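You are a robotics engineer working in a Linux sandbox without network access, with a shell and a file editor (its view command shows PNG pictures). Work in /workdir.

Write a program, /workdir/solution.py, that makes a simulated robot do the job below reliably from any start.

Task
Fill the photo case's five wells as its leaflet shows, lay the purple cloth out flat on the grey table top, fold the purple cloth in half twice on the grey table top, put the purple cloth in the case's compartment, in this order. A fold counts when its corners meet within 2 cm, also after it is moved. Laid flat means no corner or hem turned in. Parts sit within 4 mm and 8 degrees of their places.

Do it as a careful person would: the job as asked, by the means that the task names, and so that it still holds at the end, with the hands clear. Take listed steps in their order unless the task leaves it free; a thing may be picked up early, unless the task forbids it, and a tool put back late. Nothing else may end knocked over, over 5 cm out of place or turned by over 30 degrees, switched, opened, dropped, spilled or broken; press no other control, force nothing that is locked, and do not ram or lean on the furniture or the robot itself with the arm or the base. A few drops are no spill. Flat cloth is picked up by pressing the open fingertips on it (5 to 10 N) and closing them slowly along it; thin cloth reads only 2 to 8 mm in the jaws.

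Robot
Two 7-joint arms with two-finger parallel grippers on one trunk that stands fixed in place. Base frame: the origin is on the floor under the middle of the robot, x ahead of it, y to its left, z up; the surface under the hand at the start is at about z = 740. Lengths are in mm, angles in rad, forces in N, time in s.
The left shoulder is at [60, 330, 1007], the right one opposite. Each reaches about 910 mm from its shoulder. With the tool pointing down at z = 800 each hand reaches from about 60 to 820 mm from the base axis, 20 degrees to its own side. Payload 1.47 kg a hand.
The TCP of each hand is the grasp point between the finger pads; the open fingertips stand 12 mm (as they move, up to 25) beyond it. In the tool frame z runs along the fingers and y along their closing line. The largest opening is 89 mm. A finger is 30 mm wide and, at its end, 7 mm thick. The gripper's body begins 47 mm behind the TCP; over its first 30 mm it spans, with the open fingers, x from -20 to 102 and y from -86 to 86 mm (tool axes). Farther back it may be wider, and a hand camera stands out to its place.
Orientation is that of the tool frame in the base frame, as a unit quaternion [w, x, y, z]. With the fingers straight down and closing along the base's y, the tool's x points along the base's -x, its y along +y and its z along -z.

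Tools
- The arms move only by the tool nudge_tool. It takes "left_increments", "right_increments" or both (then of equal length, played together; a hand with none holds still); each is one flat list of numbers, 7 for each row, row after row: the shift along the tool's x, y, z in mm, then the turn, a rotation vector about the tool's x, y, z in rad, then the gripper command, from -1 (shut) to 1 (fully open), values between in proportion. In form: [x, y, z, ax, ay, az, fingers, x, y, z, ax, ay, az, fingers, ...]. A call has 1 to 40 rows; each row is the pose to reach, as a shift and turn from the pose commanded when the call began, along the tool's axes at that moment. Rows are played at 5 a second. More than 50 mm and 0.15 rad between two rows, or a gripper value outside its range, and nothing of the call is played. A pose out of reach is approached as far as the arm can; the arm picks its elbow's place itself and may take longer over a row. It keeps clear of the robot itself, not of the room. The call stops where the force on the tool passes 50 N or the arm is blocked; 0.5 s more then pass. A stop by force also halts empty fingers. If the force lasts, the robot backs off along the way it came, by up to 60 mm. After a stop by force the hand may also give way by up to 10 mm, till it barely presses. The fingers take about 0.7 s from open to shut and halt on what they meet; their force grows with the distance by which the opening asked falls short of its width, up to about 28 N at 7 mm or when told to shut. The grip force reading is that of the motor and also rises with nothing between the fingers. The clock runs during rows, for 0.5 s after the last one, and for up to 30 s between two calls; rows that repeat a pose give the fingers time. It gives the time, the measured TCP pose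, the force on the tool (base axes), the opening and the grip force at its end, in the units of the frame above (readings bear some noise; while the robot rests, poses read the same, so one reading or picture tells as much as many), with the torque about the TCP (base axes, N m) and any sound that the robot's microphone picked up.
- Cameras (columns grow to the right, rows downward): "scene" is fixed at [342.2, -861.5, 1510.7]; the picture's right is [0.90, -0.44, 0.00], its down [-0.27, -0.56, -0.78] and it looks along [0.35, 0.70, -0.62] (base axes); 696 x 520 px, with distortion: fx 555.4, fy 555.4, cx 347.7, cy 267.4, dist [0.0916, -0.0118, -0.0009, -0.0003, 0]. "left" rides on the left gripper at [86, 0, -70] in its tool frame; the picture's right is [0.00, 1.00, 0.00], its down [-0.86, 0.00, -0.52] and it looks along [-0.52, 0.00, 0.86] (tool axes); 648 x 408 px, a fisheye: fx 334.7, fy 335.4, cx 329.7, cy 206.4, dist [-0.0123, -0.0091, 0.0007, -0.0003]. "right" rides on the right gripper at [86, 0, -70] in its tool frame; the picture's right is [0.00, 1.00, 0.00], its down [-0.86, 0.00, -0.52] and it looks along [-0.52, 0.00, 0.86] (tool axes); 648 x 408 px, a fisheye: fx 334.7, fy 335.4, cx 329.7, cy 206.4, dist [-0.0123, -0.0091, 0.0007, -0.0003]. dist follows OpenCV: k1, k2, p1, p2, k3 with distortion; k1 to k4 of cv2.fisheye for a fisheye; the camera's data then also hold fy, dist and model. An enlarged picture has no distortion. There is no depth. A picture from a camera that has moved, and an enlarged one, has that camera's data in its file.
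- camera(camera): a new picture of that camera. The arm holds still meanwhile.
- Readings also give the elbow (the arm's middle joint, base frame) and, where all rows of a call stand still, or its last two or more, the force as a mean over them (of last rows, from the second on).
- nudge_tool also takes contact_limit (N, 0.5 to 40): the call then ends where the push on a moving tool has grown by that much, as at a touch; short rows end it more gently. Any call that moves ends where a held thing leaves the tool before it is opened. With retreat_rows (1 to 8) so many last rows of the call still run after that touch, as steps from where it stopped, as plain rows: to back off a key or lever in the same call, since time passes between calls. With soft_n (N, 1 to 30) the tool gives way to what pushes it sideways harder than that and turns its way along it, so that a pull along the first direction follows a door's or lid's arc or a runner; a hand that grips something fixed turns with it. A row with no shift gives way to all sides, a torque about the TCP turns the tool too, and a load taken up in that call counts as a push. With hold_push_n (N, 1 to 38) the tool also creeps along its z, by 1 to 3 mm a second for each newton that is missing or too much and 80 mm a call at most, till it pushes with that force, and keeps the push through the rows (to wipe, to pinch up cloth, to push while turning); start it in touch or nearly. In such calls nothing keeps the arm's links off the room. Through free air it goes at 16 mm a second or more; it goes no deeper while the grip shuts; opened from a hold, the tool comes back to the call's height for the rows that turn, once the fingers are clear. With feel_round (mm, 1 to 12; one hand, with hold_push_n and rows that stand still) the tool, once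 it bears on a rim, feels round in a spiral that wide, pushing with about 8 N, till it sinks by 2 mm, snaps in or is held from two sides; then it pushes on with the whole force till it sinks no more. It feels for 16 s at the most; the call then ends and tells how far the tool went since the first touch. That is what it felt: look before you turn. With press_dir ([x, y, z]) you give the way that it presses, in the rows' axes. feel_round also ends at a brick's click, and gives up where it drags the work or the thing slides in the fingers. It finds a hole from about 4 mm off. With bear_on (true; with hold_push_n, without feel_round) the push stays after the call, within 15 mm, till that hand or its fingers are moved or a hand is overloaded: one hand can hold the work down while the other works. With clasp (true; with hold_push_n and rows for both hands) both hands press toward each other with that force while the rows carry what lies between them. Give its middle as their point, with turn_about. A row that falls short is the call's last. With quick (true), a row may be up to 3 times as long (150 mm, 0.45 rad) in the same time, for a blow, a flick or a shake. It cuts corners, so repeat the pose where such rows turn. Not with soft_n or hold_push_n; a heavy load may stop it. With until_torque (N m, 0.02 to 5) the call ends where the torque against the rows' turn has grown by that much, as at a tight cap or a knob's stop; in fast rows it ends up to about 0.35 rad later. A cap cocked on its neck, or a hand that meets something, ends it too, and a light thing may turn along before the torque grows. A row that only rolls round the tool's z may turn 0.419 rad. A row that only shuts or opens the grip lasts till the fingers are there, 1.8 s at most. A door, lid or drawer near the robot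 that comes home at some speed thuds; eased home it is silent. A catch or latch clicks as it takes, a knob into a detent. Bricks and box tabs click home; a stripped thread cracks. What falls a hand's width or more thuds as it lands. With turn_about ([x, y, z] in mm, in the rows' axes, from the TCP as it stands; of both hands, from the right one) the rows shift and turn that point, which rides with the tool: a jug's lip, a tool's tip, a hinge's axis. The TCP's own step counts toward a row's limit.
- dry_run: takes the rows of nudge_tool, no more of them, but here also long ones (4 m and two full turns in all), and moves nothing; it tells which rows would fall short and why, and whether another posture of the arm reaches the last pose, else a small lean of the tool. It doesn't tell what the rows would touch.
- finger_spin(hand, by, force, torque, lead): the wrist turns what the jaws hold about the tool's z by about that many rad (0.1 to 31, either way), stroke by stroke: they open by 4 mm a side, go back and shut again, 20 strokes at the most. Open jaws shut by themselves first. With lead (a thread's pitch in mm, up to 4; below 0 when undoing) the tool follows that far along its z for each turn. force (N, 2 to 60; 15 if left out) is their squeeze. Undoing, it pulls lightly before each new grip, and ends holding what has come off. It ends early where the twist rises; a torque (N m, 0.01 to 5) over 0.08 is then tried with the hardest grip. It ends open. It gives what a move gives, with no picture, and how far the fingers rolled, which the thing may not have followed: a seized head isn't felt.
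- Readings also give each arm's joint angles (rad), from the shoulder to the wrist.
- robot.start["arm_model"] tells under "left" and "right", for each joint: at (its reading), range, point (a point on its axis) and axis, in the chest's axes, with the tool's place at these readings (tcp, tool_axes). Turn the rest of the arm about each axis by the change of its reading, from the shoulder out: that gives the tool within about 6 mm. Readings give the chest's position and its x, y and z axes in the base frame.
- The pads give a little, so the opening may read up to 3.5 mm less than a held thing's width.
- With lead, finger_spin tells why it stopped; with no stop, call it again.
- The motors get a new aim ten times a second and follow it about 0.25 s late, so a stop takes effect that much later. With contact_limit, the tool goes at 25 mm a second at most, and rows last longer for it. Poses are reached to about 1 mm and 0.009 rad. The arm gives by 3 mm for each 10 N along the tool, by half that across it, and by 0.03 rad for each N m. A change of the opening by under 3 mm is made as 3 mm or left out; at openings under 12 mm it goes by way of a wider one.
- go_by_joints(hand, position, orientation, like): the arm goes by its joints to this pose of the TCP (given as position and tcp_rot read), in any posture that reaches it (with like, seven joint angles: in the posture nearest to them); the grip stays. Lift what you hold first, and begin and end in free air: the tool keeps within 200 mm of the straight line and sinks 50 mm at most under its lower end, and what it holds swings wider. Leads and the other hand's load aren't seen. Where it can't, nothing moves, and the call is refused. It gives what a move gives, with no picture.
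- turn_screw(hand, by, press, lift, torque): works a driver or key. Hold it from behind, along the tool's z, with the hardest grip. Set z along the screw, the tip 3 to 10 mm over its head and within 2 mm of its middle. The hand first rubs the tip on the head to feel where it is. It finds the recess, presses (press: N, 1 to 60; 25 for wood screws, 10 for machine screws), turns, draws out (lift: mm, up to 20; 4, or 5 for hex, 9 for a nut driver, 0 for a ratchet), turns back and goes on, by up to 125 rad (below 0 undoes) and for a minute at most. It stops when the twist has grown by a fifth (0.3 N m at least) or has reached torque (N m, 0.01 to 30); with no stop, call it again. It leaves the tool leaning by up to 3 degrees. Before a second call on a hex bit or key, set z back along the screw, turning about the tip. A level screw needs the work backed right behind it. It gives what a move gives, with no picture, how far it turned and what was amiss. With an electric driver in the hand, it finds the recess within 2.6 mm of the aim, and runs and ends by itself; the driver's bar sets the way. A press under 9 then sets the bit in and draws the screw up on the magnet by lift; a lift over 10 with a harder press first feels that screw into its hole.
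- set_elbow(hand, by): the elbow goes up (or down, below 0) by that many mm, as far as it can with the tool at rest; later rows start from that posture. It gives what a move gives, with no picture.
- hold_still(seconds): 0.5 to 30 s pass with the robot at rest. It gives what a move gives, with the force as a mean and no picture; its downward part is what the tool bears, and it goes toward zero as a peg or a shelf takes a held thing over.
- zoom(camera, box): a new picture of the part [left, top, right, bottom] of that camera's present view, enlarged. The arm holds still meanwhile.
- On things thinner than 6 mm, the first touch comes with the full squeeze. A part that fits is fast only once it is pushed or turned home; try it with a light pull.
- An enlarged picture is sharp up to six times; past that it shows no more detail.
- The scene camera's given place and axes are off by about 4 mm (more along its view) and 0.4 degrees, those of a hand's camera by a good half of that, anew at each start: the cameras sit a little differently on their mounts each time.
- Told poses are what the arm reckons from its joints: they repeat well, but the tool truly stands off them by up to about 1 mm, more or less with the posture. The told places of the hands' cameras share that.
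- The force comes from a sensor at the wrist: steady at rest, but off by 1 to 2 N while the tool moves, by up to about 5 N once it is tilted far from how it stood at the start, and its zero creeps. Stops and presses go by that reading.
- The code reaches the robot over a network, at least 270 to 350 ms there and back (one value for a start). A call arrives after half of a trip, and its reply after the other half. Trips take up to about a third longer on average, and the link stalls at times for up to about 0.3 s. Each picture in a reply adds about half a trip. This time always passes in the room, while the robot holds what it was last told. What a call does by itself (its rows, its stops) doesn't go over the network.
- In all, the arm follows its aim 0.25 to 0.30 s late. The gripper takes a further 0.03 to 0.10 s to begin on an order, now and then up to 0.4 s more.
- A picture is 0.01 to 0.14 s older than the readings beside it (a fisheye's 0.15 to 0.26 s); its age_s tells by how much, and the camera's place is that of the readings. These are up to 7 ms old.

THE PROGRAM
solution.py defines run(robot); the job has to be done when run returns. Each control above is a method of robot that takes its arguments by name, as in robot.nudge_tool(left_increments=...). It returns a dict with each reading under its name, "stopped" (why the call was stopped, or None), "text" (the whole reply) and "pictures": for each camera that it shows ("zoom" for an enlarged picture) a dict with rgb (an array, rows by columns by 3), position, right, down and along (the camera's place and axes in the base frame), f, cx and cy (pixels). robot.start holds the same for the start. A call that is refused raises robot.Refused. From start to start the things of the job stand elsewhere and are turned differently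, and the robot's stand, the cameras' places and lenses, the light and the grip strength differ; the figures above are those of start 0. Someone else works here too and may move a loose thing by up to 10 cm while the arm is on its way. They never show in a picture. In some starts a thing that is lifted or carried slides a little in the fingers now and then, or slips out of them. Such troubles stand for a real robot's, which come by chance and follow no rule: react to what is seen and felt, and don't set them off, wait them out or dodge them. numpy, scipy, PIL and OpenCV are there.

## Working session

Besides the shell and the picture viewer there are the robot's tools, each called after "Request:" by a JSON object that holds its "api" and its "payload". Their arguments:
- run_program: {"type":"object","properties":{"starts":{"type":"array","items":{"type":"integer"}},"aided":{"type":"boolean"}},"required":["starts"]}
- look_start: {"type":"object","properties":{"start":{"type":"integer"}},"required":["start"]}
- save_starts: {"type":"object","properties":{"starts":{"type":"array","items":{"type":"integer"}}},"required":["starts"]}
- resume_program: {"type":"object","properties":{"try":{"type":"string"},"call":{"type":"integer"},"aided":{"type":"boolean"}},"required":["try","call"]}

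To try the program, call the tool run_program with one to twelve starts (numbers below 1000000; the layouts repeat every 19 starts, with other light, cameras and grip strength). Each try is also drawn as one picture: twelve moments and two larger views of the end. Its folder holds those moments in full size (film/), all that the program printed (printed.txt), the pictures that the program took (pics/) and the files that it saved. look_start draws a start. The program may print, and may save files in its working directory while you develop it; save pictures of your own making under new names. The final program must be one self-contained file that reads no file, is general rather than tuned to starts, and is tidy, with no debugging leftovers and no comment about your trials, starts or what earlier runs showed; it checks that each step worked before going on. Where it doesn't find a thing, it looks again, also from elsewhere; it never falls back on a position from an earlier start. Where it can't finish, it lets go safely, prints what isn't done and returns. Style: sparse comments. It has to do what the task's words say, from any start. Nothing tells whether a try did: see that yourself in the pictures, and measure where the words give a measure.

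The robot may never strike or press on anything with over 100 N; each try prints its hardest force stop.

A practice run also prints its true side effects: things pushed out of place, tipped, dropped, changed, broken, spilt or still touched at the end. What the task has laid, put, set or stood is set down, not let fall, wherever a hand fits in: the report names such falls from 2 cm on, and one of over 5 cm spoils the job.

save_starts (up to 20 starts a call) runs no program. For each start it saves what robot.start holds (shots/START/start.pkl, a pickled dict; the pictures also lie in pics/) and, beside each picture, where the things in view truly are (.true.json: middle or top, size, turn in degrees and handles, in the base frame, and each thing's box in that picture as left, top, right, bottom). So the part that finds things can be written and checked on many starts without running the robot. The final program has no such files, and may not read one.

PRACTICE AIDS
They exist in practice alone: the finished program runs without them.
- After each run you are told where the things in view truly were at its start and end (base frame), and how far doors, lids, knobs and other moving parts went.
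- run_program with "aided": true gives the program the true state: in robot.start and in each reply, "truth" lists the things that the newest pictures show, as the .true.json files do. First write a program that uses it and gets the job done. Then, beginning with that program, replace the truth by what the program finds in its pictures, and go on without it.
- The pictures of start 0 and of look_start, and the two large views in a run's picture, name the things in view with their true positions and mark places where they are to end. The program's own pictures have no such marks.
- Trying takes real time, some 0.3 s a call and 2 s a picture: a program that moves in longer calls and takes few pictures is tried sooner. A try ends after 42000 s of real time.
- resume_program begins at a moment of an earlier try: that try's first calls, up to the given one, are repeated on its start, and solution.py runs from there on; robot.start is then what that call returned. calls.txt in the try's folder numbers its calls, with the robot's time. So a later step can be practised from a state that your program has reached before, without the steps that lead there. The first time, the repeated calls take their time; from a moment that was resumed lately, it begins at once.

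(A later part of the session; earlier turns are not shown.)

```bash
cd /workdir; sed -n 283,306p src/cloth.py; cat src/main.py; cat src/clothplan.py
```

```text
        say("  neat", "OVER" if over else "same" if inset < 30 else "deep", way[2], [c for c, g in grasps if g is way[0]], min(c for c, g in grasps))
        grasp, end, self.ahead, route = way
        if not self.pinch(grasp, route):
            return True
        self.room.cloth = end - sheet.hang / 2 * heading(self.ahead)
        if self.carry(route, 1, -4) and grasp not in sure:
            apart = at(heading(self.ahead + 90), 0) * (470 - grasp.span) / 2
            robot.follow({hand: [(hand.pos + side * apart, None, None)] for hand, side in zip(grasp.hands, grasp.sides)},
                         speed=20, settle=0, contact_limit=3)
            span = norm(robot.left.fingertips() - robot.right.fingertips()) - 4
            say("  span", span, [hand.width for hand in route])
            Spy.me.cloth()
            if all(map(holds_cloth, route)):
                better = self.way_down(grasp.hands, Sheet(span, sheet.hang - 65 * ramp(span - sheet.span, 40, 130), 90, 18, sheet.slant, brink), lure)
                if better or span < sheet.span:
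                    self.lay(better, 0, 50) if better else self.put_down()
                    return True
        self.lay(route, -4, 50)
        return True

    def draw_out(self, shape):
        """Take the cloth anywhere with one hand and lay it where there is room."""
        spots = lattice(shape.centre - 200, shape.centre + 200, 20).reshape(-1, 2)
        for xy in self.chance.permutation(spots[shape.depth(spots) > 25]):


# ---------------------------------------------------------------- the job

STEPS = ["fill the wells", "lay the cloth flat", "fold the cloth", "fold the cloth again", "put the cloth in the compartment"]
CLOTH_TRIES = 4


class Job:
    def __init__(self, api):
        self.robot = Robot(api)
        self.room = Room(self.robot)
        self.packer, self.folder = Packer(self.robot, self.room), Folder(self.robot, self.room)
        self.done = 0

    def uncover_wells(self):
        robot, room = self.robot, self.room
        for yaw in (-70, -110, -70, -200, -290):
            robot.follow({robot.left: [robot.left.rest()]})
            if room.measure_wells(yaw):
                return
            if room.heap.gap(room.foam().outline()).min() < 0:
                self.folder.draw_out(self.folder.survey())
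            robot.rearrange({})
            room.survey()
        raise GiveUp("the wells were not found")

    def lay_flat(self, shape):
        folder = self.folder
        if not folder.is_flat(shape):
            shape = folder.flatten(shape)
        if not self.robot.left.mount.any():
            shape = folder.calibrate(shape)
        if folder.square_up(shape):
            shape = folder.survey()
        return shape if folder.is_flat(shape) else folder.flatten(shape)

    def fold_and_stow(self, shape):
        """Go on from the flat cloth for as long as each step is seen to have worked, or to have changed nothing."""
        folder = self.folder
        looks = {2: folder.is_flat, 3: folder.is_strip, 4: folder.is_packet, 5: folder.is_stowed}
        steps = {2: folder.fold, 3: folder.fold_again, 4: folder.stow}
        self.done = 2
        for _ in range(8):
            say("PHASE", STEPS[self.done])
            if not steps[self.done](shape):
                break
            height = TABLE_Z + 4.5 * self.done - 4
            shape = folder.survey(height)
            if self.done == 3 and shape.share < 0.32 and folder.tidy(shape):
                shape = folder.survey(height)
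            if looks[self.done + 1](shape):
                self.done += 1
            elif not looks[self.done](shape):
                break
            if self.done == len(STEPS):
                return shape
        self.done = 1
        return shape

    def work(self):
        robot, packer, folder = self.robot, self.packer, self.folder
        self.room.survey()
        self.uncover_wells()
        packer.fill(KINDS)
        self.done = 1
        say("PHASE", STEPS[self.done])
        packer.make_room()
        shape = self.fold_and_stow(self.lay_flat(folder.survey()))
        for _ in range(CLOTH_TRIES - 1):
            if self.done < len(STEPS):
                say("PHASE again")
                shape = self.fold_and_stow(self.lay_flat(shape))
        if self.done < len(STEPS):
            raise GiveUp("the cloth would not fold neatly")
        say("PHASE check")
        robot.rearrange({})
        packer.fill(packer.unseated(KINDS))

    def withdraw(self):
        """Set down whatever is still held and take the hands clear."""
        robot = self.robot
        if any(map(holds_cloth, robot.hands)):
            self.folder.put_down()
        for hand in robot.hands:
            if hand.width > hand.opening + 3:
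                robot.move(hand, at(hand.pos, TABLE_Z + 25), speed=25, contact_limit=3)
                robot.grip([hand], hand.width + 14, rows=3)
                robot.move(hand, hand.pos + 100 * UP, speed=120)
        robot.rearrange({})


def run(robot):
    robot = Spy(robot)  # dev
    job = Job(robot)
    try:
        job.work()
        print("Done: the wells are filled and the cloth lies folded in the compartment.")
    except (GiveUp, robot.Refused) as trouble:
        print(f"Stopped: {trouble}. Not done: {', '.join(STEPS[job.done:] or STEPS[:1])}.")
        say("STOPPED", trouble)
    except Exception:  # dev
        say(__import__("traceback").format_exc())
    with suppress(GiveUp, robot.Refused):
        job.withdraw()
    say("END", job.done, Spy.me.state["t"])


# ---------------------------------------------------------------- planning the cloth's ways

LEANS = np.array([(0, 90), *product((10, 20, 32, 45, 58), range(0, 360, 30))])
LEAN_AXES = np.array([turn(at(heading(way), 0), angle) @ tool_axes(0) for angle, way in LEANS])
BOTH_TIPS_LEVEL = (LEANS[:, 1] % 180 == 90) & (LEANS[:, 0] < 40)
HOVER = 70.0


def excess(value, scale):
    return (np.maximum(value, 0) / scale) ** 2


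def pitch_of(rot, yaw):
    """The hand's lean within the plane of what it pinches; a change of it wrings the cloth."""
    return np.degrees(np.arcsin(rot[..., :2, 2] @ heading(yaw)))


class Grasp:
    """One pinch, or two side by side, by which the cloth is drawn along the heading `ahead`."""

    def __init__(self, ahead, opening, hands, spots, flips, slant=0):
        self.ahead, self.opening, self.hands, self.flips = ahead, opening, hands, flips
        self.start = [(tip, closing + flip, slant * np.sign(flip)) for (tip, closing), flip in zip(spots, flips)]
        tips = np.array([tip[:2] for tip, _ in spots])
        self.middle, self.span = tips.mean(0), norm(tips[0] - tips[-1])
        self.sides = tuple(np.sign((tips - self.middle) @ heading(ahead + 90)))
        self.staggers, self.pitch_play = [], 20.0

    def frame(self, middle, ahead, height, span=0, slant=0):
        """Each hand's fingertip point, yaw and roll; with a slant the wrist leads and the fingertips trail."""
        return [(at(middle + side * span / 2 * heading(ahead + 90), TABLE_Z + height), ahead + flip, slant * np.sign(flip))
                for side, flip in zip(self.sides, self.flips)]


class Sheet:
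    """Cloth that hangs by `hang` from pinches `span` apart and is laid by drawing it over the table, or up over its `brink`."""

    def __init__(self, span, hang, run_up, end_height, slant=0, brink=None, tug=0):
        self.span, self.hang, self.run_up, self.end_height, self.slant, self.brink = span, hang, run_up, end_height, slant, brink
        self.tug, self.run, self.top, self.width = tug, hang + run_up + tug, hang + 18, max(span + 42, 170)

    def scraped(self, goal):
        return self.brink is not None and goal == 0

    def carry(self, grasp, middle, ahead, end, goal, span):
        swing, last = wrap(goal - ahead), np.array([self.brink + 70, end[1]]) if self.scraped(goal) else end - self.run * heading(goal)
        steps = np.linspace(0, 1, int(abs(swing) / 25) + 2)[1:]
        return [grasp.frame(middle + s * (last - middle), ahead + s * swing, self.top, span) for s in steps]

    def lay(self, grasp, end, goal):
        """The table's edge, or else a shallow glide, sweeps the lower hem backward instead of tucking it under."""
        if self.scraped(goal):
            first = [(end[0] - self.brink + 32, height, 4, 0) for height in (self.top, self.hang - 110)]
        else:
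            first = [(self.run - 8, self.hang + 8, 4, 0), (self.hang - 15 + self.tug, self.hang - 18, 4, 0.3)]
        return [grasp.frame(end - back * heading(goal), goal, height, self.span - slack, share * self.slant)
                for back, height, slack, share in (*first, (36 + 0.3 * self.tug, 36, 1, 1), (0, self.end_height, 0, 1))]


class Planner:
    def __init__(self, robot, room):
        self.robot, self.room = robot, room
        self.resting = {hand: Posture(hand, hand.rest()[0], tool_axes(180)).balls for hand in robot.hands}

    def grasps(self, ahead, opening, spots, slant=0):
        """Every way to give the spots (place, closing direction) to the hands."""
        spots = [(at(xy, self.room.ground(xy) + (7.5 if slant else 0)), closing) for xy, closing in spots]
        if max(self.room.table.gap(tip) for tip, _ in spots) > -8:
            return []
        return [Grasp(ahead, opening, hands, spots, flips, slant) for hands in permutations(self.robot.hands, len(spots))
                for flips in product((90, -90), repeat=len(spots))]

    def leans(self, hand, tip, yaw, roll, opening, before, pitch, play):
        """The cheapest postures that put the fingertips there and follow on from the one before, near that pitch if one is given."""
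        rots = turn(UP, yaw) @ turn([1, 0, 0], roll) @ LEAN_AXES
        positions = tip + 14 * np.abs(rots[:, 2:, 0]) * UP - tip_length(opening) * rots[..., 2]
        stack = Posture(hand, positions, rots)
        good, costs = stack.ease > 0, excess(LEANS[:, 0], 65) + excess(0.15 - stack.ease, 0.4)
        if tip[2] < TABLE_Z + 30:
            good &= hand.reaches(positions + HOVER * UP, rots) & (BOTH_TIPS_LEVEL | bool(before and roll))
            costs += LEANS[:, 0] / 40
        if pitch is not None:
            costs += ((pitch_of(rots, yaw) - pitch) / play) ** 2
        if before:
            good &= np.abs(stack.roll - before.roll) < 2.2
            costs += 2 * (1 - rots[..., 2] @ before.rot[:, 2])
        for k in sorted(np.flatnonzero(good), key=costs.__getitem__)[:24]:
            widths = (opening,) if before or roll else (opening, opening / 2, 0)
            if all(self.room.clearance(hand, positions[k] + 6 * UP, rots[k], width) > 4 for width in widths):
                yield costs[k], Posture(hand, positions[k], rots[k])

    def crossed(self, grasp, frame):
        first, second = (tip[:2] for tip, *_ in frame)
        return unit(first - second) @ left_of(unit(first + second)) * np.sign(grasp.hands[0].shoulder[1]) < -0.6

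    def apart(self, grasp, pair, starting):
        """Whether the arms stay clear of each other in those postures and, near the table, on the way up from them."""
        if len(pair) == 1:
            return all(ball_gap(pair[0][1].balls, balls) > 30 for hand, balls in self.resting.items() if hand not in grasp.hands)
        for rises in [(0, 0), (HOVER, HOVER)][:1 + (pair[0][1].position[2] < TABLE_Z + 60)] + grasp.staggers * starting:
            arms = [Posture(hand, posture.position + rise * UP, posture.rot).balls for hand, (_, posture), rise in zip(grasp.hands, pair, rises)]
            if ball_gap(*arms) < 4:
                return False
        return True

    def steer(self, grasp, frames, holding=False, pitches=None):
        """The cost of passing the frames and each hand's poses on the way, or None."""
        total, route = 0.0, {hand: [] for hand in grasp.hands}
        postures = [Posture(hand, hand.pos, hand.rot) if holding else None for hand in grasp.hands]
        kept = pitches or [pitch_of(hand.rot, hand.yaw()) if holding else None for hand in grasp.hands]
        for frame in frames:
            if len(frame) == 2 and self.crossed(grasp, frame):
                return None
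            for breadth in (1, 16):
                choices = [list(islice(self.leans(hand, *aim, 10 if aim[2] else 30 if before else grasp.opening, before, pitch, grasp.pitch_play), breadth))
                           for hand, aim, before, pitch in zip(grasp.hands, frame, postures, kept)]
                ranked = sorted(product(*choices), key=lambda pair: sum(cost for cost, _ in pair))
                best = next((pair for pair in ranked if self.apart(grasp, pair, frame is grasp.start)), None)
                if best:
                    break
            else:
                return None
            total, postures = total + sum(cost for cost, _ in best), [posture for _, posture in best]
            for hand, posture in zip(grasp.hands, postures):
                route[hand].append((posture.position, posture.rot, None))
        needed = [[pitch_of(pose[1], aim[1]) for pose, aim in zip(poses, aims)] for poses, aims in zip(route.values(), zip(*frames))]
        if kept[0] is None and np.ptp(needed, axis=1).max() > 3:
            return self.steer(grasp, frames, pitches=[max(values, key=abs) * 0.9 for values in needed])
        return total, route

    def sites(self, sheet, grasp, lure):
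        """For each heading, the best places for the pinches to end: (cost, middle, heading)."""
        room, found = self.room, []
        grid = lattice((230, -250), (860, 480), 5)[:, ::3].reshape(-1, 2)
        for goal in range(0, 360, 15):
            ahead, across = heading(goal), heading(goal + 90)
            if sum(side * across @ unit(hand.shoulder[:2]) for hand, side in zip(grasp.hands, grasp.sides)) < -0.8:
                continue
            lying, swept = (Box((16 - back) / 2 * ahead, goal, back + 16, sheet.width)
                            for back in (sheet.hang + 16, sheet.run))
            ends = grid[room.table.gap(grid[:, None] + lying.corners()).max(1) < 12]
            spare = [np.min([thing.gap(ends[:, None] + box.outline(4)).min(1) for thing in room.furniture()]
                            + [box.gap(np.vstack([room.case.corners(), room.case.centre]) - ends[:, None]).min(1)], axis=0) for box in (lying, swept)]
            costs = (excess(room.table.gap(ends[:, None] + lying.corners()).max(1) + 22, 18)
                     + excess(32 - spare[0], 22) + excess(8 - spare[0], 4) + excess(15 - spare[1], 30)
                     + lure(ends + lying.centre, goal))
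            if sheet.scraped(goal):
                starts, near = ends * [0, 1] + [sheet.brink - 32, 0], 170
                costs += excess(ends[:, 0] - sheet.brink - sheet.run, 100)
            else:
                starts, near = ends - sheet.run * ahead, 255
                costs += excess(room.table.gap(starts) + 20, 70)
            for hand, side in zip(grasp.hands, grasp.sides):
                for middles, low, high, scale in ((ends, 255, 680, 70), (starts, near, 700 - 0.3 * sheet.top, 140)):
                    distance = np.linalg.norm(middles + side * sheet.span / 2 * across - hand.shoulder[:2], axis=1)
                    costs += excess(distance - high, scale) + excess(low - distance, 40)
            for _ in range(2 if len(ends) else 0):
                best = costs.argmin()
                found.append((costs[best], ends[best], goal))
                costs[np.linalg.norm(ends - ends[best], axis=1) < 45] = np.inf
        return [site for site in found if site[0] < 40]

    def best_way(self, grasps, sheet, lure, frames, holding=False, fit=None):
        """Of the grasps (cost, grasp) and all sites, the cheapest that the arms can do: (grasp, end, heading, route)."""
        sites, ranked = {}, []
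        for cost, grasp in grasps:
            first = (0,) if holding else self.steer(grasp, [grasp.start])
            if first:
                key = frozenset(zip(grasp.hands, grasp.sides))
                if key not in sites:
                    sites[key] = self.sites(sheet, grasp, lure)
                ranked += [(cost + first[0] + price + excess(abs(wrap(goal - grasp.ahead)), 90), grasp, end, goal)
                           for price, end, goal in sites[key]]
        best, solved = (np.inf, None), 0
        for cost, grasp, end, goal in sorted(ranked, key=lambda way: way[0])[:200]:
            if cost > best[0] or solved > 14:
                break
            steered = (fit is None or fit(*end, goal)) and self.steer(grasp, frames(grasp, end, goal), holding)
            if steered:
                best, solved = min(best, (cost + steered[0], (grasp, end, goal, steered[1])), key=lambda way: way[0]), solved + 1
        if best[1]:  # dev
            say("  way", best[0], [(h.side[0], t.round().tolist()[:2], round(y)) for h, (t, y, _) in zip(best[1][0].hands, best[1][0].start)], round(best[1][0].ahead), "->", best[1][1], best[1][2], [[round(pitch_of(p[1], bearing(p[1][:, 1]) - 90)) for p in r] for r in best[1][3].values()])
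        return best[1]
```

```bash
cd /workdir; cat src/clothsee.py; cat v/x_63.py; cat v/e59.py; cat v/head.py; cat dev.py
```

```text
# ---------------------------------------------------------------- seeing the cloth

CLOTH_SIDE = 340.0


def fit_line(points):
    middle = points.mean(0)
    return middle, np.linalg.svd(points - middle, full_matrices=False)[2][0]


def crossing(first, second):
    steps = np.linalg.lstsq(np.array([first[1], -second[1]]).T, second[0] - first[0], rcond=None)[0]
    return first[0] + steps[0] * first[1]


class Tip:
    """A bend in the cloth's outline, outward or as a notch; `flaw` is near 0 for a crisp corner."""

    def __init__(self, outline, index, notch):
        self.index, self.notch = index, notch
        around = np.take(outline, np.arange(index - 35, index + 36), axis=0, mode="wrap")
        lines = fit_line(around[:26]), fit_line(around[-26:])
        self.sides = [line[1] * np.sign(line[1] @ (line[0] - outline[index])) for line in lines]
        self.angle = angle_between(*self.sides)
        self.xy = around[27 + np.argmin(around[27:44] @ sum(self.sides))]
        self.inside = around[35] + 22 * unit(around.mean(0) - around[35])
        self.blunt = min(norm(crossing(*lines) - self.xy), 40.0)
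        self.corner = crossing(*lines) if self.blunt < 12 else self.xy
        self.flaw = min(max(self.blunt - 4, 0) / 10 + max(abs(self.angle - 90) - 6, 0) / 15 + 4 * notch, 4)


class Silhouette:
    """The cloth as seen from above, on the plane at height z; its outline runs counter-clockwise in 2 mm steps."""

    def __init__(self, view, middle, z):
        grid = lattice(middle - 340, middle + 340, 1)
        self.view, self.low, self.z = view, grid[0, 0], z
        purple = np.uint8(likeness(view.tone(at(grid, z)), "sheen") > 0.7)
        self.mask = np.uint8(ndimage.binary_fill_holes(largest_blob(cv2.morphologyEx(purple, cv2.MORPH_CLOSE, disc(3)))))
        self.share = self.mask.sum() / CLOTH_SIDE ** 2
        if self.share < 0.03:
            return
        self.centre = grid[self.mask > 0].mean(0)
        self.depths = cv2.distanceTransform(self.mask, cv2.DIST_L2, 5) - cv2.distanceTransform(1 - self.mask, cv2.DIST_L2, 5)
        contour = max(cv2.findContours(self.mask, cv2.RETR_EXTERNAL, cv2.CHAIN_APPROX_NONE)[0], key=len)
        contour = ndimage.gaussian_filter1d(contour[:, 0] + self.low, 1.0, axis=0, mode="wrap")
        length = np.r_[0, np.cumsum(np.linalg.norm(np.diff(contour, axis=0), axis=1))]
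        self.outline = np.stack([np.interp(np.arange(length[-1], 0, -2.0), length, column) for column in contour.T], -1)
        bend = self.bends(20)
        self.tips = [Tip(self.outline, i, sign < 0) for sign in (1, -1)
                     for i in np.flatnonzero((sign * bend == ndimage.maximum_filter1d(sign * bend, 41, mode="wrap")) & (sign * bend > 35))]

    def bends(self, steps):
        """The degrees by which the outline turns left at each of its points, between chords of that many steps."""
        back, ahead = self.outline - np.roll(self.outline, steps, 0), np.roll(self.outline, -steps, 0) - self.outline
        return np.degrees(np.arctan2(dot(left_of(back.T).T, ahead), dot(back, ahead)))

    def between(self, first, second):
        return np.arange(first.index, first.index + (second.index - first.index) % len(self.outline)) % len(self.outline)

    def roughness(self, xy):
        """How much the shading varies on the cloth round that point: near 0 on a smooth sheet, 1 or more on a bunch."""
        grid = lattice(xy - 28, xy + 28, 1)
        slope = ndimage.gaussian_gradient_magnitude(np.nan_to_num(self.view.tone(at(grid, self.z))[..., 2]), 1.2)
        inside = self.depth(grid) > 5
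        return 4 * ramp(slope[inside], 0.008, 0.048).sum() / (inside.sum() + 1)

    def depth(self, points):
        """How far inside the outline the points lie."""
        column, row = np.moveaxis(np.clip(np.round(np.asarray(points)[..., :2] - self.low).astype(int), 0, 679), -1, 0)
        return self.depths[row, column]

    def bulge(self, first, second):
        """How far the outline strays from the straight line on its way from one tip to the other."""
        arc = self.outline[self.between(first, second)]
        return np.abs((first.corner - arc) @ left_of(unit(second.corner - first.corner))).max()

    @cached_property
    def edges(self):
        """Start and end of the four straight sides that fit the outline, counter-clockwise."""
        corners = cv2.boxPoints(cv2.minAreaRect(np.float32(self.outline))).astype(float)
        for _ in range(2):
            marks = np.linspace(corners, np.roll(corners, -1, 0), 31, axis=1)[:, 3:-3]
            lines = [fit_line(side) for side in self.outline[np.linalg.norm(marks[:, :, None] - self.outline, axis=3).argmin(2)]]
            corners = np.array([crossing(lines[k - 1], lines[k]) for k in range(4)])
        return np.stack([corners, np.roll(corners, -1, 0)], 1)

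    def is_oblong(self, short, long, waves, blunt):
        """Whether the sides' lengths lie in these ranges, with the outline and the corners that near to them."""
        lengths = np.sort([length_of(edge) for edge in self.edges])
        depths = self.depth(np.linspace(self.edges[:, 0], self.edges[:, 1], 31))
        say("  oblong", lengths, np.abs(depths[4:-4]).max(), depths.max(), depths.min())
        return (short[0] < lengths[0] and lengths[1] < short[1] and long[0] < lengths[2] and lengths[3] < long[1]
                and max(depths.max(), -depths[4:-4].min()) < waves and depths.min() > -blunt)

    def inside(self, edge, inset, share=0.5):
        """The point that far in from an edge, at that share of its length."""
        along, foot = unit(edge[1] - edge[0]), edge[0] + share * (edge[1] - edge[0])
        return foot + (inset - self.depth(foot + np.outer(range(-25, 26, 5), along)).mean()) * left_of(along)

    def edge_facing(self, ahead):
        return min(self.edges, key=lambda edge: abs(wrap(facing(edge) - ahead)))

    def matches(self, view, xy):
        """Whether the picture still shows this outline round that point."""
        grid = lattice(xy[:2] - 130, xy[:2] + 130, 3)
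        tone, depth = view.tone(at(grid, self.z)), self.depth(grid)
        telling = np.isfinite(tone[..., 0]) & (np.abs(depth) > 8) & (np.abs(depth) < 22)
        wrong = ((likeness(tone, "purple") > 0.5) != (depth > 0)) & telling
        say("  match", wrong.sum(), telling.sum())
        return wrong.sum() <= 0.1 * telling.sum()


def clings(view, hand):
    """Whether cloth hides a good part of a finger pad."""
    pads = [hand.pos + skin([block + [[2], [-2]]], 4) @ hand.rot.T for block in finger_blocks(hand.width)[::4]]
    return any((likeness(view.tone(pad), "purple") > 0.7).mean() > 0.3 for pad in pads)


def length_of(edge):
    return norm(edge[1] - edge[0])


def facing(edge):
    return bearing(edge[1] - edge[0]) - 90

Spy.cap=50*60
_lay0=Job.lay_flat
def _lay(self,shape):
    f=self.folder; s=_lay0(self,shape); x=Spy.me
    hand=self.robot.left if norm(self.robot.left.pos-s.view.tool[0])<1 else self.robot.right
    for c in s.edges[:,0]: self.robot.zoom(hand,at(c,742),50)
    for c in s.edges[:,0]:
        for i in range(3):
            C=np.array(x.truth['purple cloth']['own_corners']); k=np.linalg.norm(C[:,:2]-c,axis=1).argmin(); u=unit(c-s.centre)
            if i and C[k,2]<747: break
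            if C[k,2]<744: c=C[k,:2]*.5+c*.5
            V=[int(f.chance.choice(o)) for o in ([3,6],[24,29],[5,9])]
            ok=f.iron(s,c,*V); D=np.array(x.truth['purple cloth']['own_corners'])
            say('CURE',k,V,'z',C[k,2]-741,'->',D[k,2]-741,'out',(C[k,:2]-c)@u,'->',(D[k,:2]-c)@u,'others',np.delete(np.linalg.norm(D-C,axis=1),k).max(),ok,x.n)
            if not ok: break
    s=f.survey()
    return s if f.is_flat(s) else f.flatten(s)
Job.lay_flat=_lay
_tidy0=Folder.tidy
def _tidy(self,s): return _tidy0(self,s,*[(60,65),(78,110)][self.chance.integers(2)])
Folder.tidy=_tidy
_survey0=Folder.survey
def _survey(self,z=TABLE_Z+2,yaw=180):
    s=_survey0(self,z,yaw); x=Spy.me; C=np.array(x.truth['purple cloth']['own_corners'])
    hand=self.robot.left if norm(self.robot.left.pos-s.view.tool[0])<1 else self.robot.right
    if z>TABLE_Z+3 and s.share<0.6:
        done=[]; a=heading(self.ahead); D=C-C.mean(0)
        say('  REP fwd',(D[:,:2]@a).round(),'lat',(D[:,:2]@left_of(a)).round(),'z',C[:,2]-741)
        for c in C:
            if all(norm(c-d)>60 for d in done): done.append(c); self.robot.zoom(hand,c,60)
    return s
Folder.survey=_survey
def _work(self):
    x=Spy.me; f=self.folder; f.chance=np.random.default_rng(x.no)
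    self.room.survey(); self.done=1; self.packer.make_room()
    s=f.survey()
    while 1:
        s=self.fold_and_stow(self.lay_flat(s))
        if self.done==5: say('SUCCESS')
        say('PHASE again')
Job.work=_work
exec(open('/workdir/v/head.py').read())
MOUNT={123:[0.7,0.3,0.3],129:[1.3,2.7,0.6],130:[-3.2,0.8,-1.6],132:[0.8,-1.3,0.4],134:[-0.5,1.4,-0.2],136:[0.8,-3.6,0.4],137:[0.3,-2.8,0.1],138:[-1.9,1.4,-0.9]}
def scene(p,r=70):
    v=View(x.start['pictures']['scene']); px=v.project(p+r*heading(np.arange(0,360,45))@v.axes[:,:2].T)
    x.zoom(camera='scene',box=np.round(np.r_[px.min(0),px.max(0)]).tolist())
def tidy(s,V):
    crease=s.edge_facing(f.ahead); a=facing(crease); ways=[]
    for g in f.planner.grasps(a,40,[(s.inside(crease,10),a)],SLANT):
        st=f.planner.steer(g,[g.start,g.frame(g.middle+20*heading(a),a,V.get('th',40),0,SLANT),g.frame(g.middle+V.get('td',60)*heading(a),a,V.get('th',40),0,SLANT),g.frame(g.middle+(V.get('td',60)+25)*heading(a),a,V.get('te',16),0,SLANT)])
        if st: ways.append((st[0],g,st[1]))
    _,g,route=min(ways,key=lambda w:w[0])
    if f.scoop(g,route,None):
        rep('scooped'); f.lay(route,1,32); rep('tidied'); room.cloth=room.cloth+70*heading(a); s=f.survey(TABLE_Z+9); f.is_packet(s)
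    return s
def go():
    V=variant(); L.mount[:3]=MOUNT[x.no]
    s=f.survey(TABLE_Z+5); C=x.cloth()[:,:2]; f.ahead=bearing(s.centre-C.mean(0))
    cr=s.edge_facing(f.ahead); hem=s.edge_facing(f.ahead+180); n=heading(facing(hem)+180)
    spots=[s.inside(hem,V.get('inset',24))+V.get('off',0)*left_of(n),s.inside(cr,20)]
    grasps=[g for a in bearing(n)+np.array([90,-90]) for g in f.planner.grasps(a,48,[(xy,a) for xy in spots]) if heading(g.start[0][1])@n>0]
    H,D=V['lift'][-1]
    for g in grasps: g.staggers=[(HOVER,0),(HOVER,H),(35,H),(0,H)]; g.pitch_play=6
    sheet=Sheet(norm(spots[0]-spots[1]),V.get('hang',157),V.get('run',90),V.get('end',12),V.get('slant',SLANT),tug=V.get('tug',0))
    def frames(grasp,end,goal):
        span=min(grasp.span,sheet.span-2); m=grasp.middle+D*n
        return [grasp.start,grasp.frame(m,grasp.ahead,sheet.top,span),*sheet.carry(grasp,m,grasp.ahead,end,goal,span),*sheet.lay(grasp,end,goal)]
    g,end,goal,route=f.planner.best_way([(0,g) for g in grasps],sheet,f.lure_packet,frames)
    B,A=g.hands; W=V.get('W',48); pB,rB,_=route[B][0]; pB=pB+(tip_length(48)-tip_length(W))*rB[:,2]
    f.approach({A:(route[A][0][0]+HOVER*UP,route[A][0][1],48),B:(pB+HOVER*UP,rB,W)},None)
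    b.follow({A:[(route[A][0][0]-2*UP,None,None)]},speed=25,settle=0,contact_limit=5)
    f.gather([A],48,0); say('A',A.width); p=A.pos
    def pic(): b.zoom(B,at(hem.mean(0)+(20+d)*n,760),75); say('PIC',x.n)
    def rot():
        t=x.truth['purple cloth']; C=np.array(t['own_corners'])[:,:2]; Q=np.array(t['corners'])[:,:2]
        say('  hem',np.c_[(C-p[:2])@n,(C-p[:2])@left_of(n)].round(),'quad',np.c_[(Q-p[:2])@n,(Q-p[:2])@left_of(n)].round(),t['top_z'])
    for z,d in V['lift']:
        b.follow({A:[(p+at(d*n,z),None,None)],B:[(pB+at((d-30)*n,50),None,None)]},speed=60); pic(); rot()
    h=V['h']; P=pB+at((D+V.get('in',0))*n,0)
    b.follow({B:[(P+55*UP,None,None)]},settle=0)
    b.move(B,P+h*UP,speed=60,settle=0)
    def keep(w,w0): return B.pos-(tip_length(max(w,16))-tip_length(w0))*rB[:,2]
    b.play({B:[(keep(w,W),B.rot,w) for w in [*np.arange(W-12,18,-12),16,0,0]]})
    say('pinched',[k.width for k in route]); pic(); rot()
    for k in route:
        route[k][1:]=[(q-V.get('low',0)*r[:,2]*(k is A),r,o) for q,r,o in route[k][1:]]
    f.ahead,room.cloth=goal,end-75*heading(goal)
    f.carry(route,1,2); rep('hang'); b.zoom(B,B.fingertips()-42*UP,80)
    f.lay(route,2,32) if 1 else 0; rep('laid'); s=f.survey(TABLE_Z+9); f.is_packet(s)
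    if V.get('tidy',1): tidy(s,V)
exec(open('/workdir/exp.py').read())
import traceback
def setup(api):
    global x,b,room,f,L,R
    x=Spy(api); b=Robot(x); room=Room(b); T=TrueRoom(x)
    room.table,room.case=T.table,T.case; room.check_case=lambda v:0; room.look_for_case=lambda:0
    C=x.cloth()[:,:2]; room.cloth=np.array(x.truth['purple cloth']['centre'][:2]); f=Folder(b,room); L,R=b.hands
def rep(n,hands=()):
    t=x.truth['purple cloth']; C=np.array(t['own_corners']); a=heading(f.ahead); m=C.mean(0); D=C-m
    say(n,'at',m.round(),'fwd',(D[:,:2]@a).round(),'lat',(D[:,:2]@left_of(a)).round(),'z',D[:,2].round(),'max',round(np.linalg.norm(C[:,None]-C,axis=2).max()),'top',t['top_z'],L.width,R.width)
    for h in hands: closeup(b,h)
def run(api):
    setup(api)
    try: go()
    except Exception: say(traceback.format_exc())
"""helpers for experiments"""
import sys,time,pickle,os,json
for _f in open('/workdir/src/ORDER').read().split(): exec(compile(open(f'/workdir/src/{_f}.py').read(),_f+'.py','exec'))
class Spy:
    """logs calls; keeps the truth if there is one"""
    def __init__(s,api):
        Spy.me=s; s._a=api; s.start=dict(api.start); s.Refused=api.Refused; s.n=0; s.truth={}; s.pics=[]; s.state=s.start
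        s.no=int(os.getcwd().split('start')[-1]); s0=f'/workdir/v/start{s.no}.pkl'
        if s.start.get('t')==0: pickle.dump(s.start,open(s0,'wb'))
        else:
            s0=pickle.load(open(s0,'rb')); s.start['arm_model']=s0['arm_model']; s.start['pictures']=s0['pictures']
        s.log=open('log.txt','w',buffering=1); s._t(s.start); s.t0=time.time()
        if 'left_position' not in s.start: s.start.update({k:v for k,v in s.hold_still(seconds=0.5).items() if k!='pictures'})
    def _t(s,r):
        for t in r.get('truth') or []: s.truth[t['name']]=t
    def say(s,*a): print(*a,file=s.log)
    def __getattr__(s,name):
        def call(**kw):
            if time.time()-s.t0>getattr(Spy,'cap',9e9): Spy.cap=9e9; raise GiveUp('CAP')
            t=time.time(); r=getattr(s._a,name)(**kw); s.n+=1; s._t(r)
            opts={k:(len(v)//7 if k.endswith('increments') else np.round(v).tolist() if k=='box' else v) for k,v in kw.items()}
            line=f"[{s.n}] {name} {opts} real={time.time()-t:.1f}/{time.time()-s.t0:.0f}".replace('_increments','').replace("'",'').replace('nudge_tool ','')
            if 'left_position' in r:
                s.state=r
                line+=f" t={r['t']}"
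                for h in ('left','right'):
                    if h+'_increments' in kw or kw.get('hand')==h: line+=f" {h[0].upper()}{r[h+'_position']} F{r[h+'_ft_force']} w{r[h+'_width']} q{np.round(r[h+'_joint angles'],1).tolist()}".replace(', ',',')
                extra=[l for l in r['text'].split('\n') if not l.startswith(('left_','right_','t:','chest','left joints','right joints'))]
                if extra: line+=' !! '+str(extra)[:170]
            elif name=='dry_run': line+=r['text']
            for c,p in r.get('pictures',{}).items():
                side=kw.get('camera'); q=dict(p); q['rgb']=cv2.imencode('.png',p['rgb'])[1]
                q.update(n=s.n,side=side,truth=dict(s.truth),tool=[s.state.get(f'{side}_{k}') for k in ('position','tcp_rot','width')])
                os.makedirs('pk',exist_ok=True); pickle.dump(q,open(f'pk/{s.n:03d}.pkl','wb'))
            s.say(line)
            return r
        return call
    def cloth(s):
        t=s.truth.get('purple cloth')
        if t: s.say('   true',np.int32(t['own_corners']).tolist(),t['lies_open'],t['top_z'],'d',[round(norm(np.subtract(t['own_corners'][i],t['own_corners'][j]))) for i,j in ((0,1),(1,2),(2,3),(3,0),(0,2),(1,3))]); return np.array(t['own_corners'])
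def cam_pose(cam_at,yaw,pitch):
    R=tool_axes(yaw,pitch); return np.array(cam_at,float)-R@CAMERA_IN_TOOL,R
def load(f):
    q=pickle.load(open(f,'rb')); q['rgb']=cv2.imdecode(q['rgb'],1); tool=None
    if q['tool'][0] is not None:
        w,x,y,z=q['tool'][1]; tool=(np.array(q['tool'][0]),Rotation.from_quat([x,y,z,w]).as_matrix(),q['tool'][2])
    v=View(q,tool); v.truth=q['truth']; v.side=q['side']; v.n=q['n']; v.width=q['tool'][2]; return v

def say(*a): print(*[np.round(x,1).tolist() if isinstance(x,(np.ndarray,float)) else x for x in a],file=Spy.me.log if hasattr(Spy,'me') else sys.stdout)
class TrueRoom:
    def __init__(s,x):
        sys.path.insert(0,'/workdir'); T={}
        for c in ['scene','left','right']:
            for t in json.load(open(f'/workdir/shots/{x.no%19}/pics/000_{c}.true.json'))['things']: T[t['name']]=t
        s.table=Box(T['grey table top']['top'],0,787,910); c=T['orange photo case']; s.case=Box(c['centre'],c['yaw']+90,336,216,766); s.cloth=np.array(T['purple cloth']['centre'][:2])
import glob
def views(d): return [load(f) for f in sorted(glob.glob(d+'/pk/*.pkl'))]
```

```bash
cd /workdir; cat src/motion.py
```

```text
# ---------------------------------------------------------------- motion

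UPPER_ARM, FOREARM, WRIST = (52.5, 293.0), (77.5, 342.5), (76.0, 246.0)
TOOL_BALLS = np.array([[0, 0, 5, 18], [0, 35, -55, 30], [0, -35, -55, 30], [0, 25, -120, 42], [0, -25, -120, 42], [-35, 0, -104, 22],
                       [92, 0, -85, 24], [55, 0, -95, 22], [0, 0, -180, 55], [0, 0, -240, 55]], float)


class Posture:
    """An arm with its elbow straight up, for one pose of the tool or a stack of them."""

    def __init__(self, hand, position, rot):
        self.shoulder, self.position, self.rot = hand.shoulder, np.asarray(position, float), rot
        upper, fore, along = np.hypot(*UPPER_ARM), np.hypot(*FOREARM), rot[..., 2]
        back = self.position - WRIST[1] * along - hand.shoulder
        hinge = unit(np.cross(UP, back))
        for _ in range(6):
            self.wrist = back + WRIST[0] * unit(np.cross(hinge, along))
            out, length = unit(at(self.wrist, 0)), np.linalg.norm(self.wrist, axis=-1)
            slope = np.arccos(self.wrist[..., 2] / length)
            lift, drop = (np.arccos(np.clip((a * a + length ** 2 - b * b) / (2 * a * length), -1, 1))
                          for a, b in ((upper, fore), (fore, upper)))
            tilt = slope + drop + np.arctan2(*FOREARM)
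            self.forearm = at(out * np.sin(tilt)[..., None], np.cos(tilt))
            before, hinge = hinge, unit(np.cross(self.forearm, along))
        self.elbow = upper * at(out * np.sin(slope - lift)[..., None], np.cos(slope - lift))
        level, lean = np.cross(UP, out), slope - lift - np.arctan2(*UPPER_ARM)
        twist = np.arctan2(dot(np.cross(level, hinge), self.forearm), dot(level, hinge))
        bend = np.arccos(np.clip(dot(self.forearm, along), -1, 1))
        self.roll = np.arctan2(-dot(hinge, rot[..., 0]), -dot(hinge, rot[..., 1]))
        self.joints = np.stack([hand.sense * np.arctan2(out[..., 1], out[..., 0]), lean, 0 * lean, tilt - lean,
                                hand.sense * twist, bend, hand.sense * self.roll], -1)
        # Radians to spare before a joint's end or a singularity.
        self.ease = np.min([2.9 - np.abs(self.roll), bend - 0.2, 2.45 - bend, 1.9 - np.abs(twist),
                            tilt - lean - 0.75, 3.12 - tilt + lean, 100 * dot(before, hinge) - 99], axis=0)

    @cached_property
    def balls(self):
        """Rows of centre and radius that cover the arm: the gripper first, the upper arm last."""
        arm = [(self.wrist - reach * self.forearm, 60) for reach in range(0, 301, 60)]
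        arm += [(self.elbow * share, 75) for share in (1, 0.66, 0.33, 0)]
        return np.vstack([np.c_[self.position + TOOL_BALLS[:, :3] @ self.rot.T, TOOL_BALLS[:, 3]],
                          [np.r_[self.shoulder + centre, radius] for centre, radius in arm]])


def ball_gap(first, second):
    return float((np.linalg.norm(first[:, None, :3] - second[:, :3], axis=2) - first[:, 3:] - second[:, 3]).min())


class Hand:
    def __init__(self, side, start):
        self.side = side
        model = start["arm_model"][side]
        self.shoulder, self.sense = np.add(model["point"][0], start["chest position"]), np.sign(model["axis"][0][2])
        self.mount, self.cast = np.zeros(6), np.zeros(3)
        self.lens = start["pictures"][side]
        self.read(start)
        self.opening = self.width

    def read(self, reply):
        w, x, y, z = reply[self.side + "_tcp_rot"]
        self.rot = Rotation.from_quat([x, y, z, w]).as_matrix()
        self.pos = np.array(reply[self.side + "_position"], float)
        self.force = np.array(reply[self.side + "_ft_force"], float)
        self.width = float(reply[self.side + "_width"])
        self.elbow = np.array(reply[self.side + "_elbow"], float) - self.shoulder
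        self.joints = np.array(reply[self.side + "_joint angles"], float)
        self.roll = self.sense * self.joints[6]

    def reaches(self, position, rot, spare=0.0):
        return Posture(self, position, rot).ease > spare

    def viewpoint(self):
        """The camera as it stands now, for aiming; it holds no present picture."""
        axes = self.rot @ turn([0, 1, 0], -CAMERA_PITCH)
        return View(dict(self.lens, position=self.pos + self.rot @ CAMERA_IN_TOOL,
                         right=axes[:, 1], down=-axes[:, 0], along=axes[:, 2]))

    def view(self, picture):
        return View(picture, (self.pos, self.rot, self.width), self.mount, self.cast)

    def yaw(self):
        return bearing(self.rot[:, 1]) - 90

    def twist(self, pose=None):
        """The yaw of a pose or of the present one, counted from the arm's own bearing and kept off the wrist's stop."""
        position, rot, *_ = pose or (self.pos, self.rot)
        return np.clip((bearing(rot[:, 1]) - 90 - bearing(position - self.shoulder)) % 360, 60, 300)

    def fingertips(self):
        return self.pos + tip_length(20) * self.rot[:, 2]

    def rest(self, pose=None):
        return self.shoulder + [310, 100 * np.sign(self.shoulder[1]), 25], tool_axes(self.twist(pose)), None

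    def vantage(self, target, distance, yaw, pitch=0, off=22):
        """A pose near that yaw in which the camera sees the target, `off` degrees from the fingers' line."""
        axis = at(left_of(self.shoulder - target), 0)
        ways = product((0, 15, -15, 30, -30, 45), range(-180, 180, 20))
        for lean, swerve in sorted(ways, key=lambda way: 3 * abs(way[0]) + abs(way[1])):
            rot = turn(axis, lean) @ tool_axes(yaw + swerve, pitch)
            posture = Posture(self, target - rot @ (CAMERA_IN_TOOL + distance * turn([0, 1, 0], -off)[:, 2]), rot)
            if posture.ease > 0 and norm(posture.wrist[:2]) > 190:
                return posture.position, rot
        raise GiveUp(f"the {self.side} hand cannot get a view of {np.round(target)}")

    def turn_between(self, roll_now, rot_from, position, rot_to):
        """Split a turn into a swing of the tool's z and the roll that stays off the wrist's stop."""
        axis = np.cross(rot_from[:, 2], rot_to[:, 2])
        swing = unit(axis) * np.arctan2(norm(axis), rot_from[:, 2] @ rot_to[:, 2])
        swung = Rotation.from_rotvec(swing).as_matrix() @ rot_from
        roll = np.arctan2(rot_to[:, 0] @ swung[:, 1], rot_to[:, 0] @ swung[:, 0])
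        if abs(roll) > 0.15:
            roll += 2 * np.pi * np.round((Posture(self, position, rot_to).roll - roll_now - roll) / (2 * np.pi))
        return swing, roll, roll_now + roll


class Robot:
    """Moves and pictures in the base frame."""

    def __init__(self, api):
        self.api = api
        self.left, self.right = self.hands = Hand("left", api.start), Hand("right", api.start)

    def note(self, reply):
        self.left.read(reply)
        self.right.read(reply)
        return reply

    def play(self, tracks, **options):
        """Play rows of (position, axes, opening) per hand; False if a call was cut short."""
        count = len(next(iter(tracks.values())))
        first = 0
        while first < count:
            rows, last = {hand: [] for hand in tracks}, first
            while last < min(count, first + 40):
                steps = {hand: np.r_[hand.rot.T @ (track[last][0] - hand.pos),
                                     Rotation.from_matrix(hand.rot.T @ track[last][1]).as_rotvec(),
                                     np.clip(2 * track[last][2] / MAX_OPENING - 1, -1, 1)]
                         for hand, track in tracks.items()}
                if max(norm(step[3:6]) for step in steps.values()) > 2.9:
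                    break
                for hand, step in steps.items():
                    rows[hand] += np.round(step, 5).tolist()
                    hand.opening = tracks[hand][last][2]
                last += 1
            reply = self.note(self.api.nudge_tool(**{hand.side + "_increments": rows[hand] for hand in rows}, **options))
            if reply["stopped"] or any(norm(hand.pos - track[last - 1][0]) > 16 for hand, track in tracks.items()):
                return False
            first = last
        return True

    def rows(self, paths, speed=240.0, spin=0.72):
        """Rows that take hands together through waypoints (position, axes, opening); None keeps a value."""
        tracks = {hand: [] for hand in paths}
        state = {hand: (hand.pos, hand.rot, hand.opening, hand.roll) for hand in paths}
        for index in range(len(next(iter(paths.values())))):
            legs, count = {}, 1
            for hand, path in paths.items():
                pos, rot, opening, wrist = state[hand]
                goal = [old if new is None else new for old, new in zip(state[hand], path[index])]
                shift = np.asarray(goal[0], float) - pos
                swing, roll, wrist = hand.turn_between(wrist, rot, pos + shift, goal[1])
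                legs[hand] = (pos, shift, rot, swing, roll, opening, goal[2] - opening)
                state[hand] = (pos + shift, goal[1], goal[2], wrist)
                count = max(count, int(np.ceil(5 * max(norm(shift) / speed, np.hypot(norm(swing), roll) / spin))))
            for hand, (pos, shift, rot, swing, roll, opening, spread) in legs.items():
                for s in np.arange(1, count + 1) / count:
                    axes = Rotation.from_rotvec(swing * s).as_matrix() @ rot @ turn(UP, np.degrees(roll * s))
                    tracks[hand].append((pos + shift * s, axes, opening + spread * s))
        return tracks

    def follow(self, paths, speed=240.0, settle=1, **options):
        return self.play({hand: track + track[-1:] * settle for hand, track in self.rows(paths, speed).items()}, **options)

    def rearrange(self, goals, again=True):
        """Take hands to their goals and an idle one to rest, in the order that keeps the arms apart."""
        def nearest(paths):
            balls = [[Posture(hand, *row[:2]).balls for row in track] for hand, track in self.rows(paths).items()]
            return round(min(30, *map(ball_gap, *balls)) / 3)

        stay, goals = (None, None, None), {hand: goals.get(hand) or hand.rest() for hand in self.hands}
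        orders = [{hand: [goals[hand]] for hand in self.hands}]
        orders += [{first: [goals[first], stay], second: [stay, goals[second]]} for first, second in (self.hands, self.hands[::-1])]
        orders += [{hand: [hand.rest(), hand.rest(goals[hand]), *path] for hand, path in order.items()} for order in orders]
        if self.follow(max(orders, key=nearest)):
            return True
        say("  REARRANGE FAILED")
        for hand in 2 * self.hands:
            if again and norm(hand.pos - hand.rest()[0]) > 20:
                self.move(hand, at(hand.pos, max(hand.pos[2], TABLE_Z + 180)))
                self.swing_to(hand, *hand.rest()[:2])
        return again and self.rearrange(goals, False)

    def move(self, hand, position=None, rot=None, opening=None, **options):
        return self.follow({hand: [(position, rot, opening)]}, **options)

    def travel(self, hand, position, rot, opening=None, floor=TABLE_Z + 130):
        """Go there by way of a height at which the hand clears what is on the table."""
        path = [(at(hand.pos, floor), None, None)] if hand.pos[2] < floor - 1 else []
        if position[2] < floor:
            path.append((at(position, floor), rot, opening))
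        return self.follow({hand: path + [(position, rot, opening)]})

    def swing_to(self, hand, position, rot):
        """Go by the joints to that pose with the elbow up, if there is a way."""
        x, y, z, w = Rotation.from_matrix(rot).as_quat()
        with suppress(self.api.Refused):
            self.note(self.api.go_by_joints(hand=hand.side, position=position.tolist(), orientation=[w, x, y, z],
                                            like=Posture(hand, position, rot).joints.tolist()))

    def untangle(self, hand):
        """In free air, bring an elbow that has drifted round back to the top."""
        upright = Posture(hand, hand.pos, hand.rot)
        with suppress(self.api.Refused):
            if norm(hand.elbow - upright.elbow) > 80:
                self.note(self.api.set_elbow(hand=hand.side, by=float(max(upright.elbow[2] - hand.elbow[2], 10))))
        if norm(hand.elbow - upright.elbow) > 110 or abs(hand.joints[2]) > 1.0:
            self.swing_to(hand, upright.position, upright.rot)

    def grip(self, hands, opening, rows=1, settle=1, **options):
        """Open or shut; of jaws held aslant the lower finger stays in its place."""
        tracks = {}
        for hand in hands:
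            widths = np.interp(range(1, rows + settle + 1), (0, rows), (hand.opening, opening))
            tracks[hand] = [(hand.pos + upper_side(hand.rot) * (max(width, 4) - max(hand.opening, 4)) / 2, hand.rot, width)
                            for width in widths]
        return self.play(tracks, **options)

    def look(self, hand, bare=False):
        """A wide picture; unless bare, the gripper is masked in it."""
        picture = self.api.camera(camera=hand.side)["pictures"][hand.side]
        return View(picture, cast=hand.cast) if bare else hand.view(picture)

    def zoom(self, hand, centre, radius):
        """An enlarged picture of the ball of that radius round `centre`."""
        aim = hand.viewpoint()
        pixels, size = aim.project(centre + radius * heading(np.arange(0, 360, 45)) @ aim.axes[:, :2].T), aim.size
        low = np.clip(pixels.min(0), 0, size - 40)
        box = np.r_[low, np.clip(pixels.max(0), low + 39, size - 1)]
        picture = self.api.zoom(camera=hand.side, box=np.round(box).tolist())["pictures"]["zoom"]
        return hand.view(picture)
```

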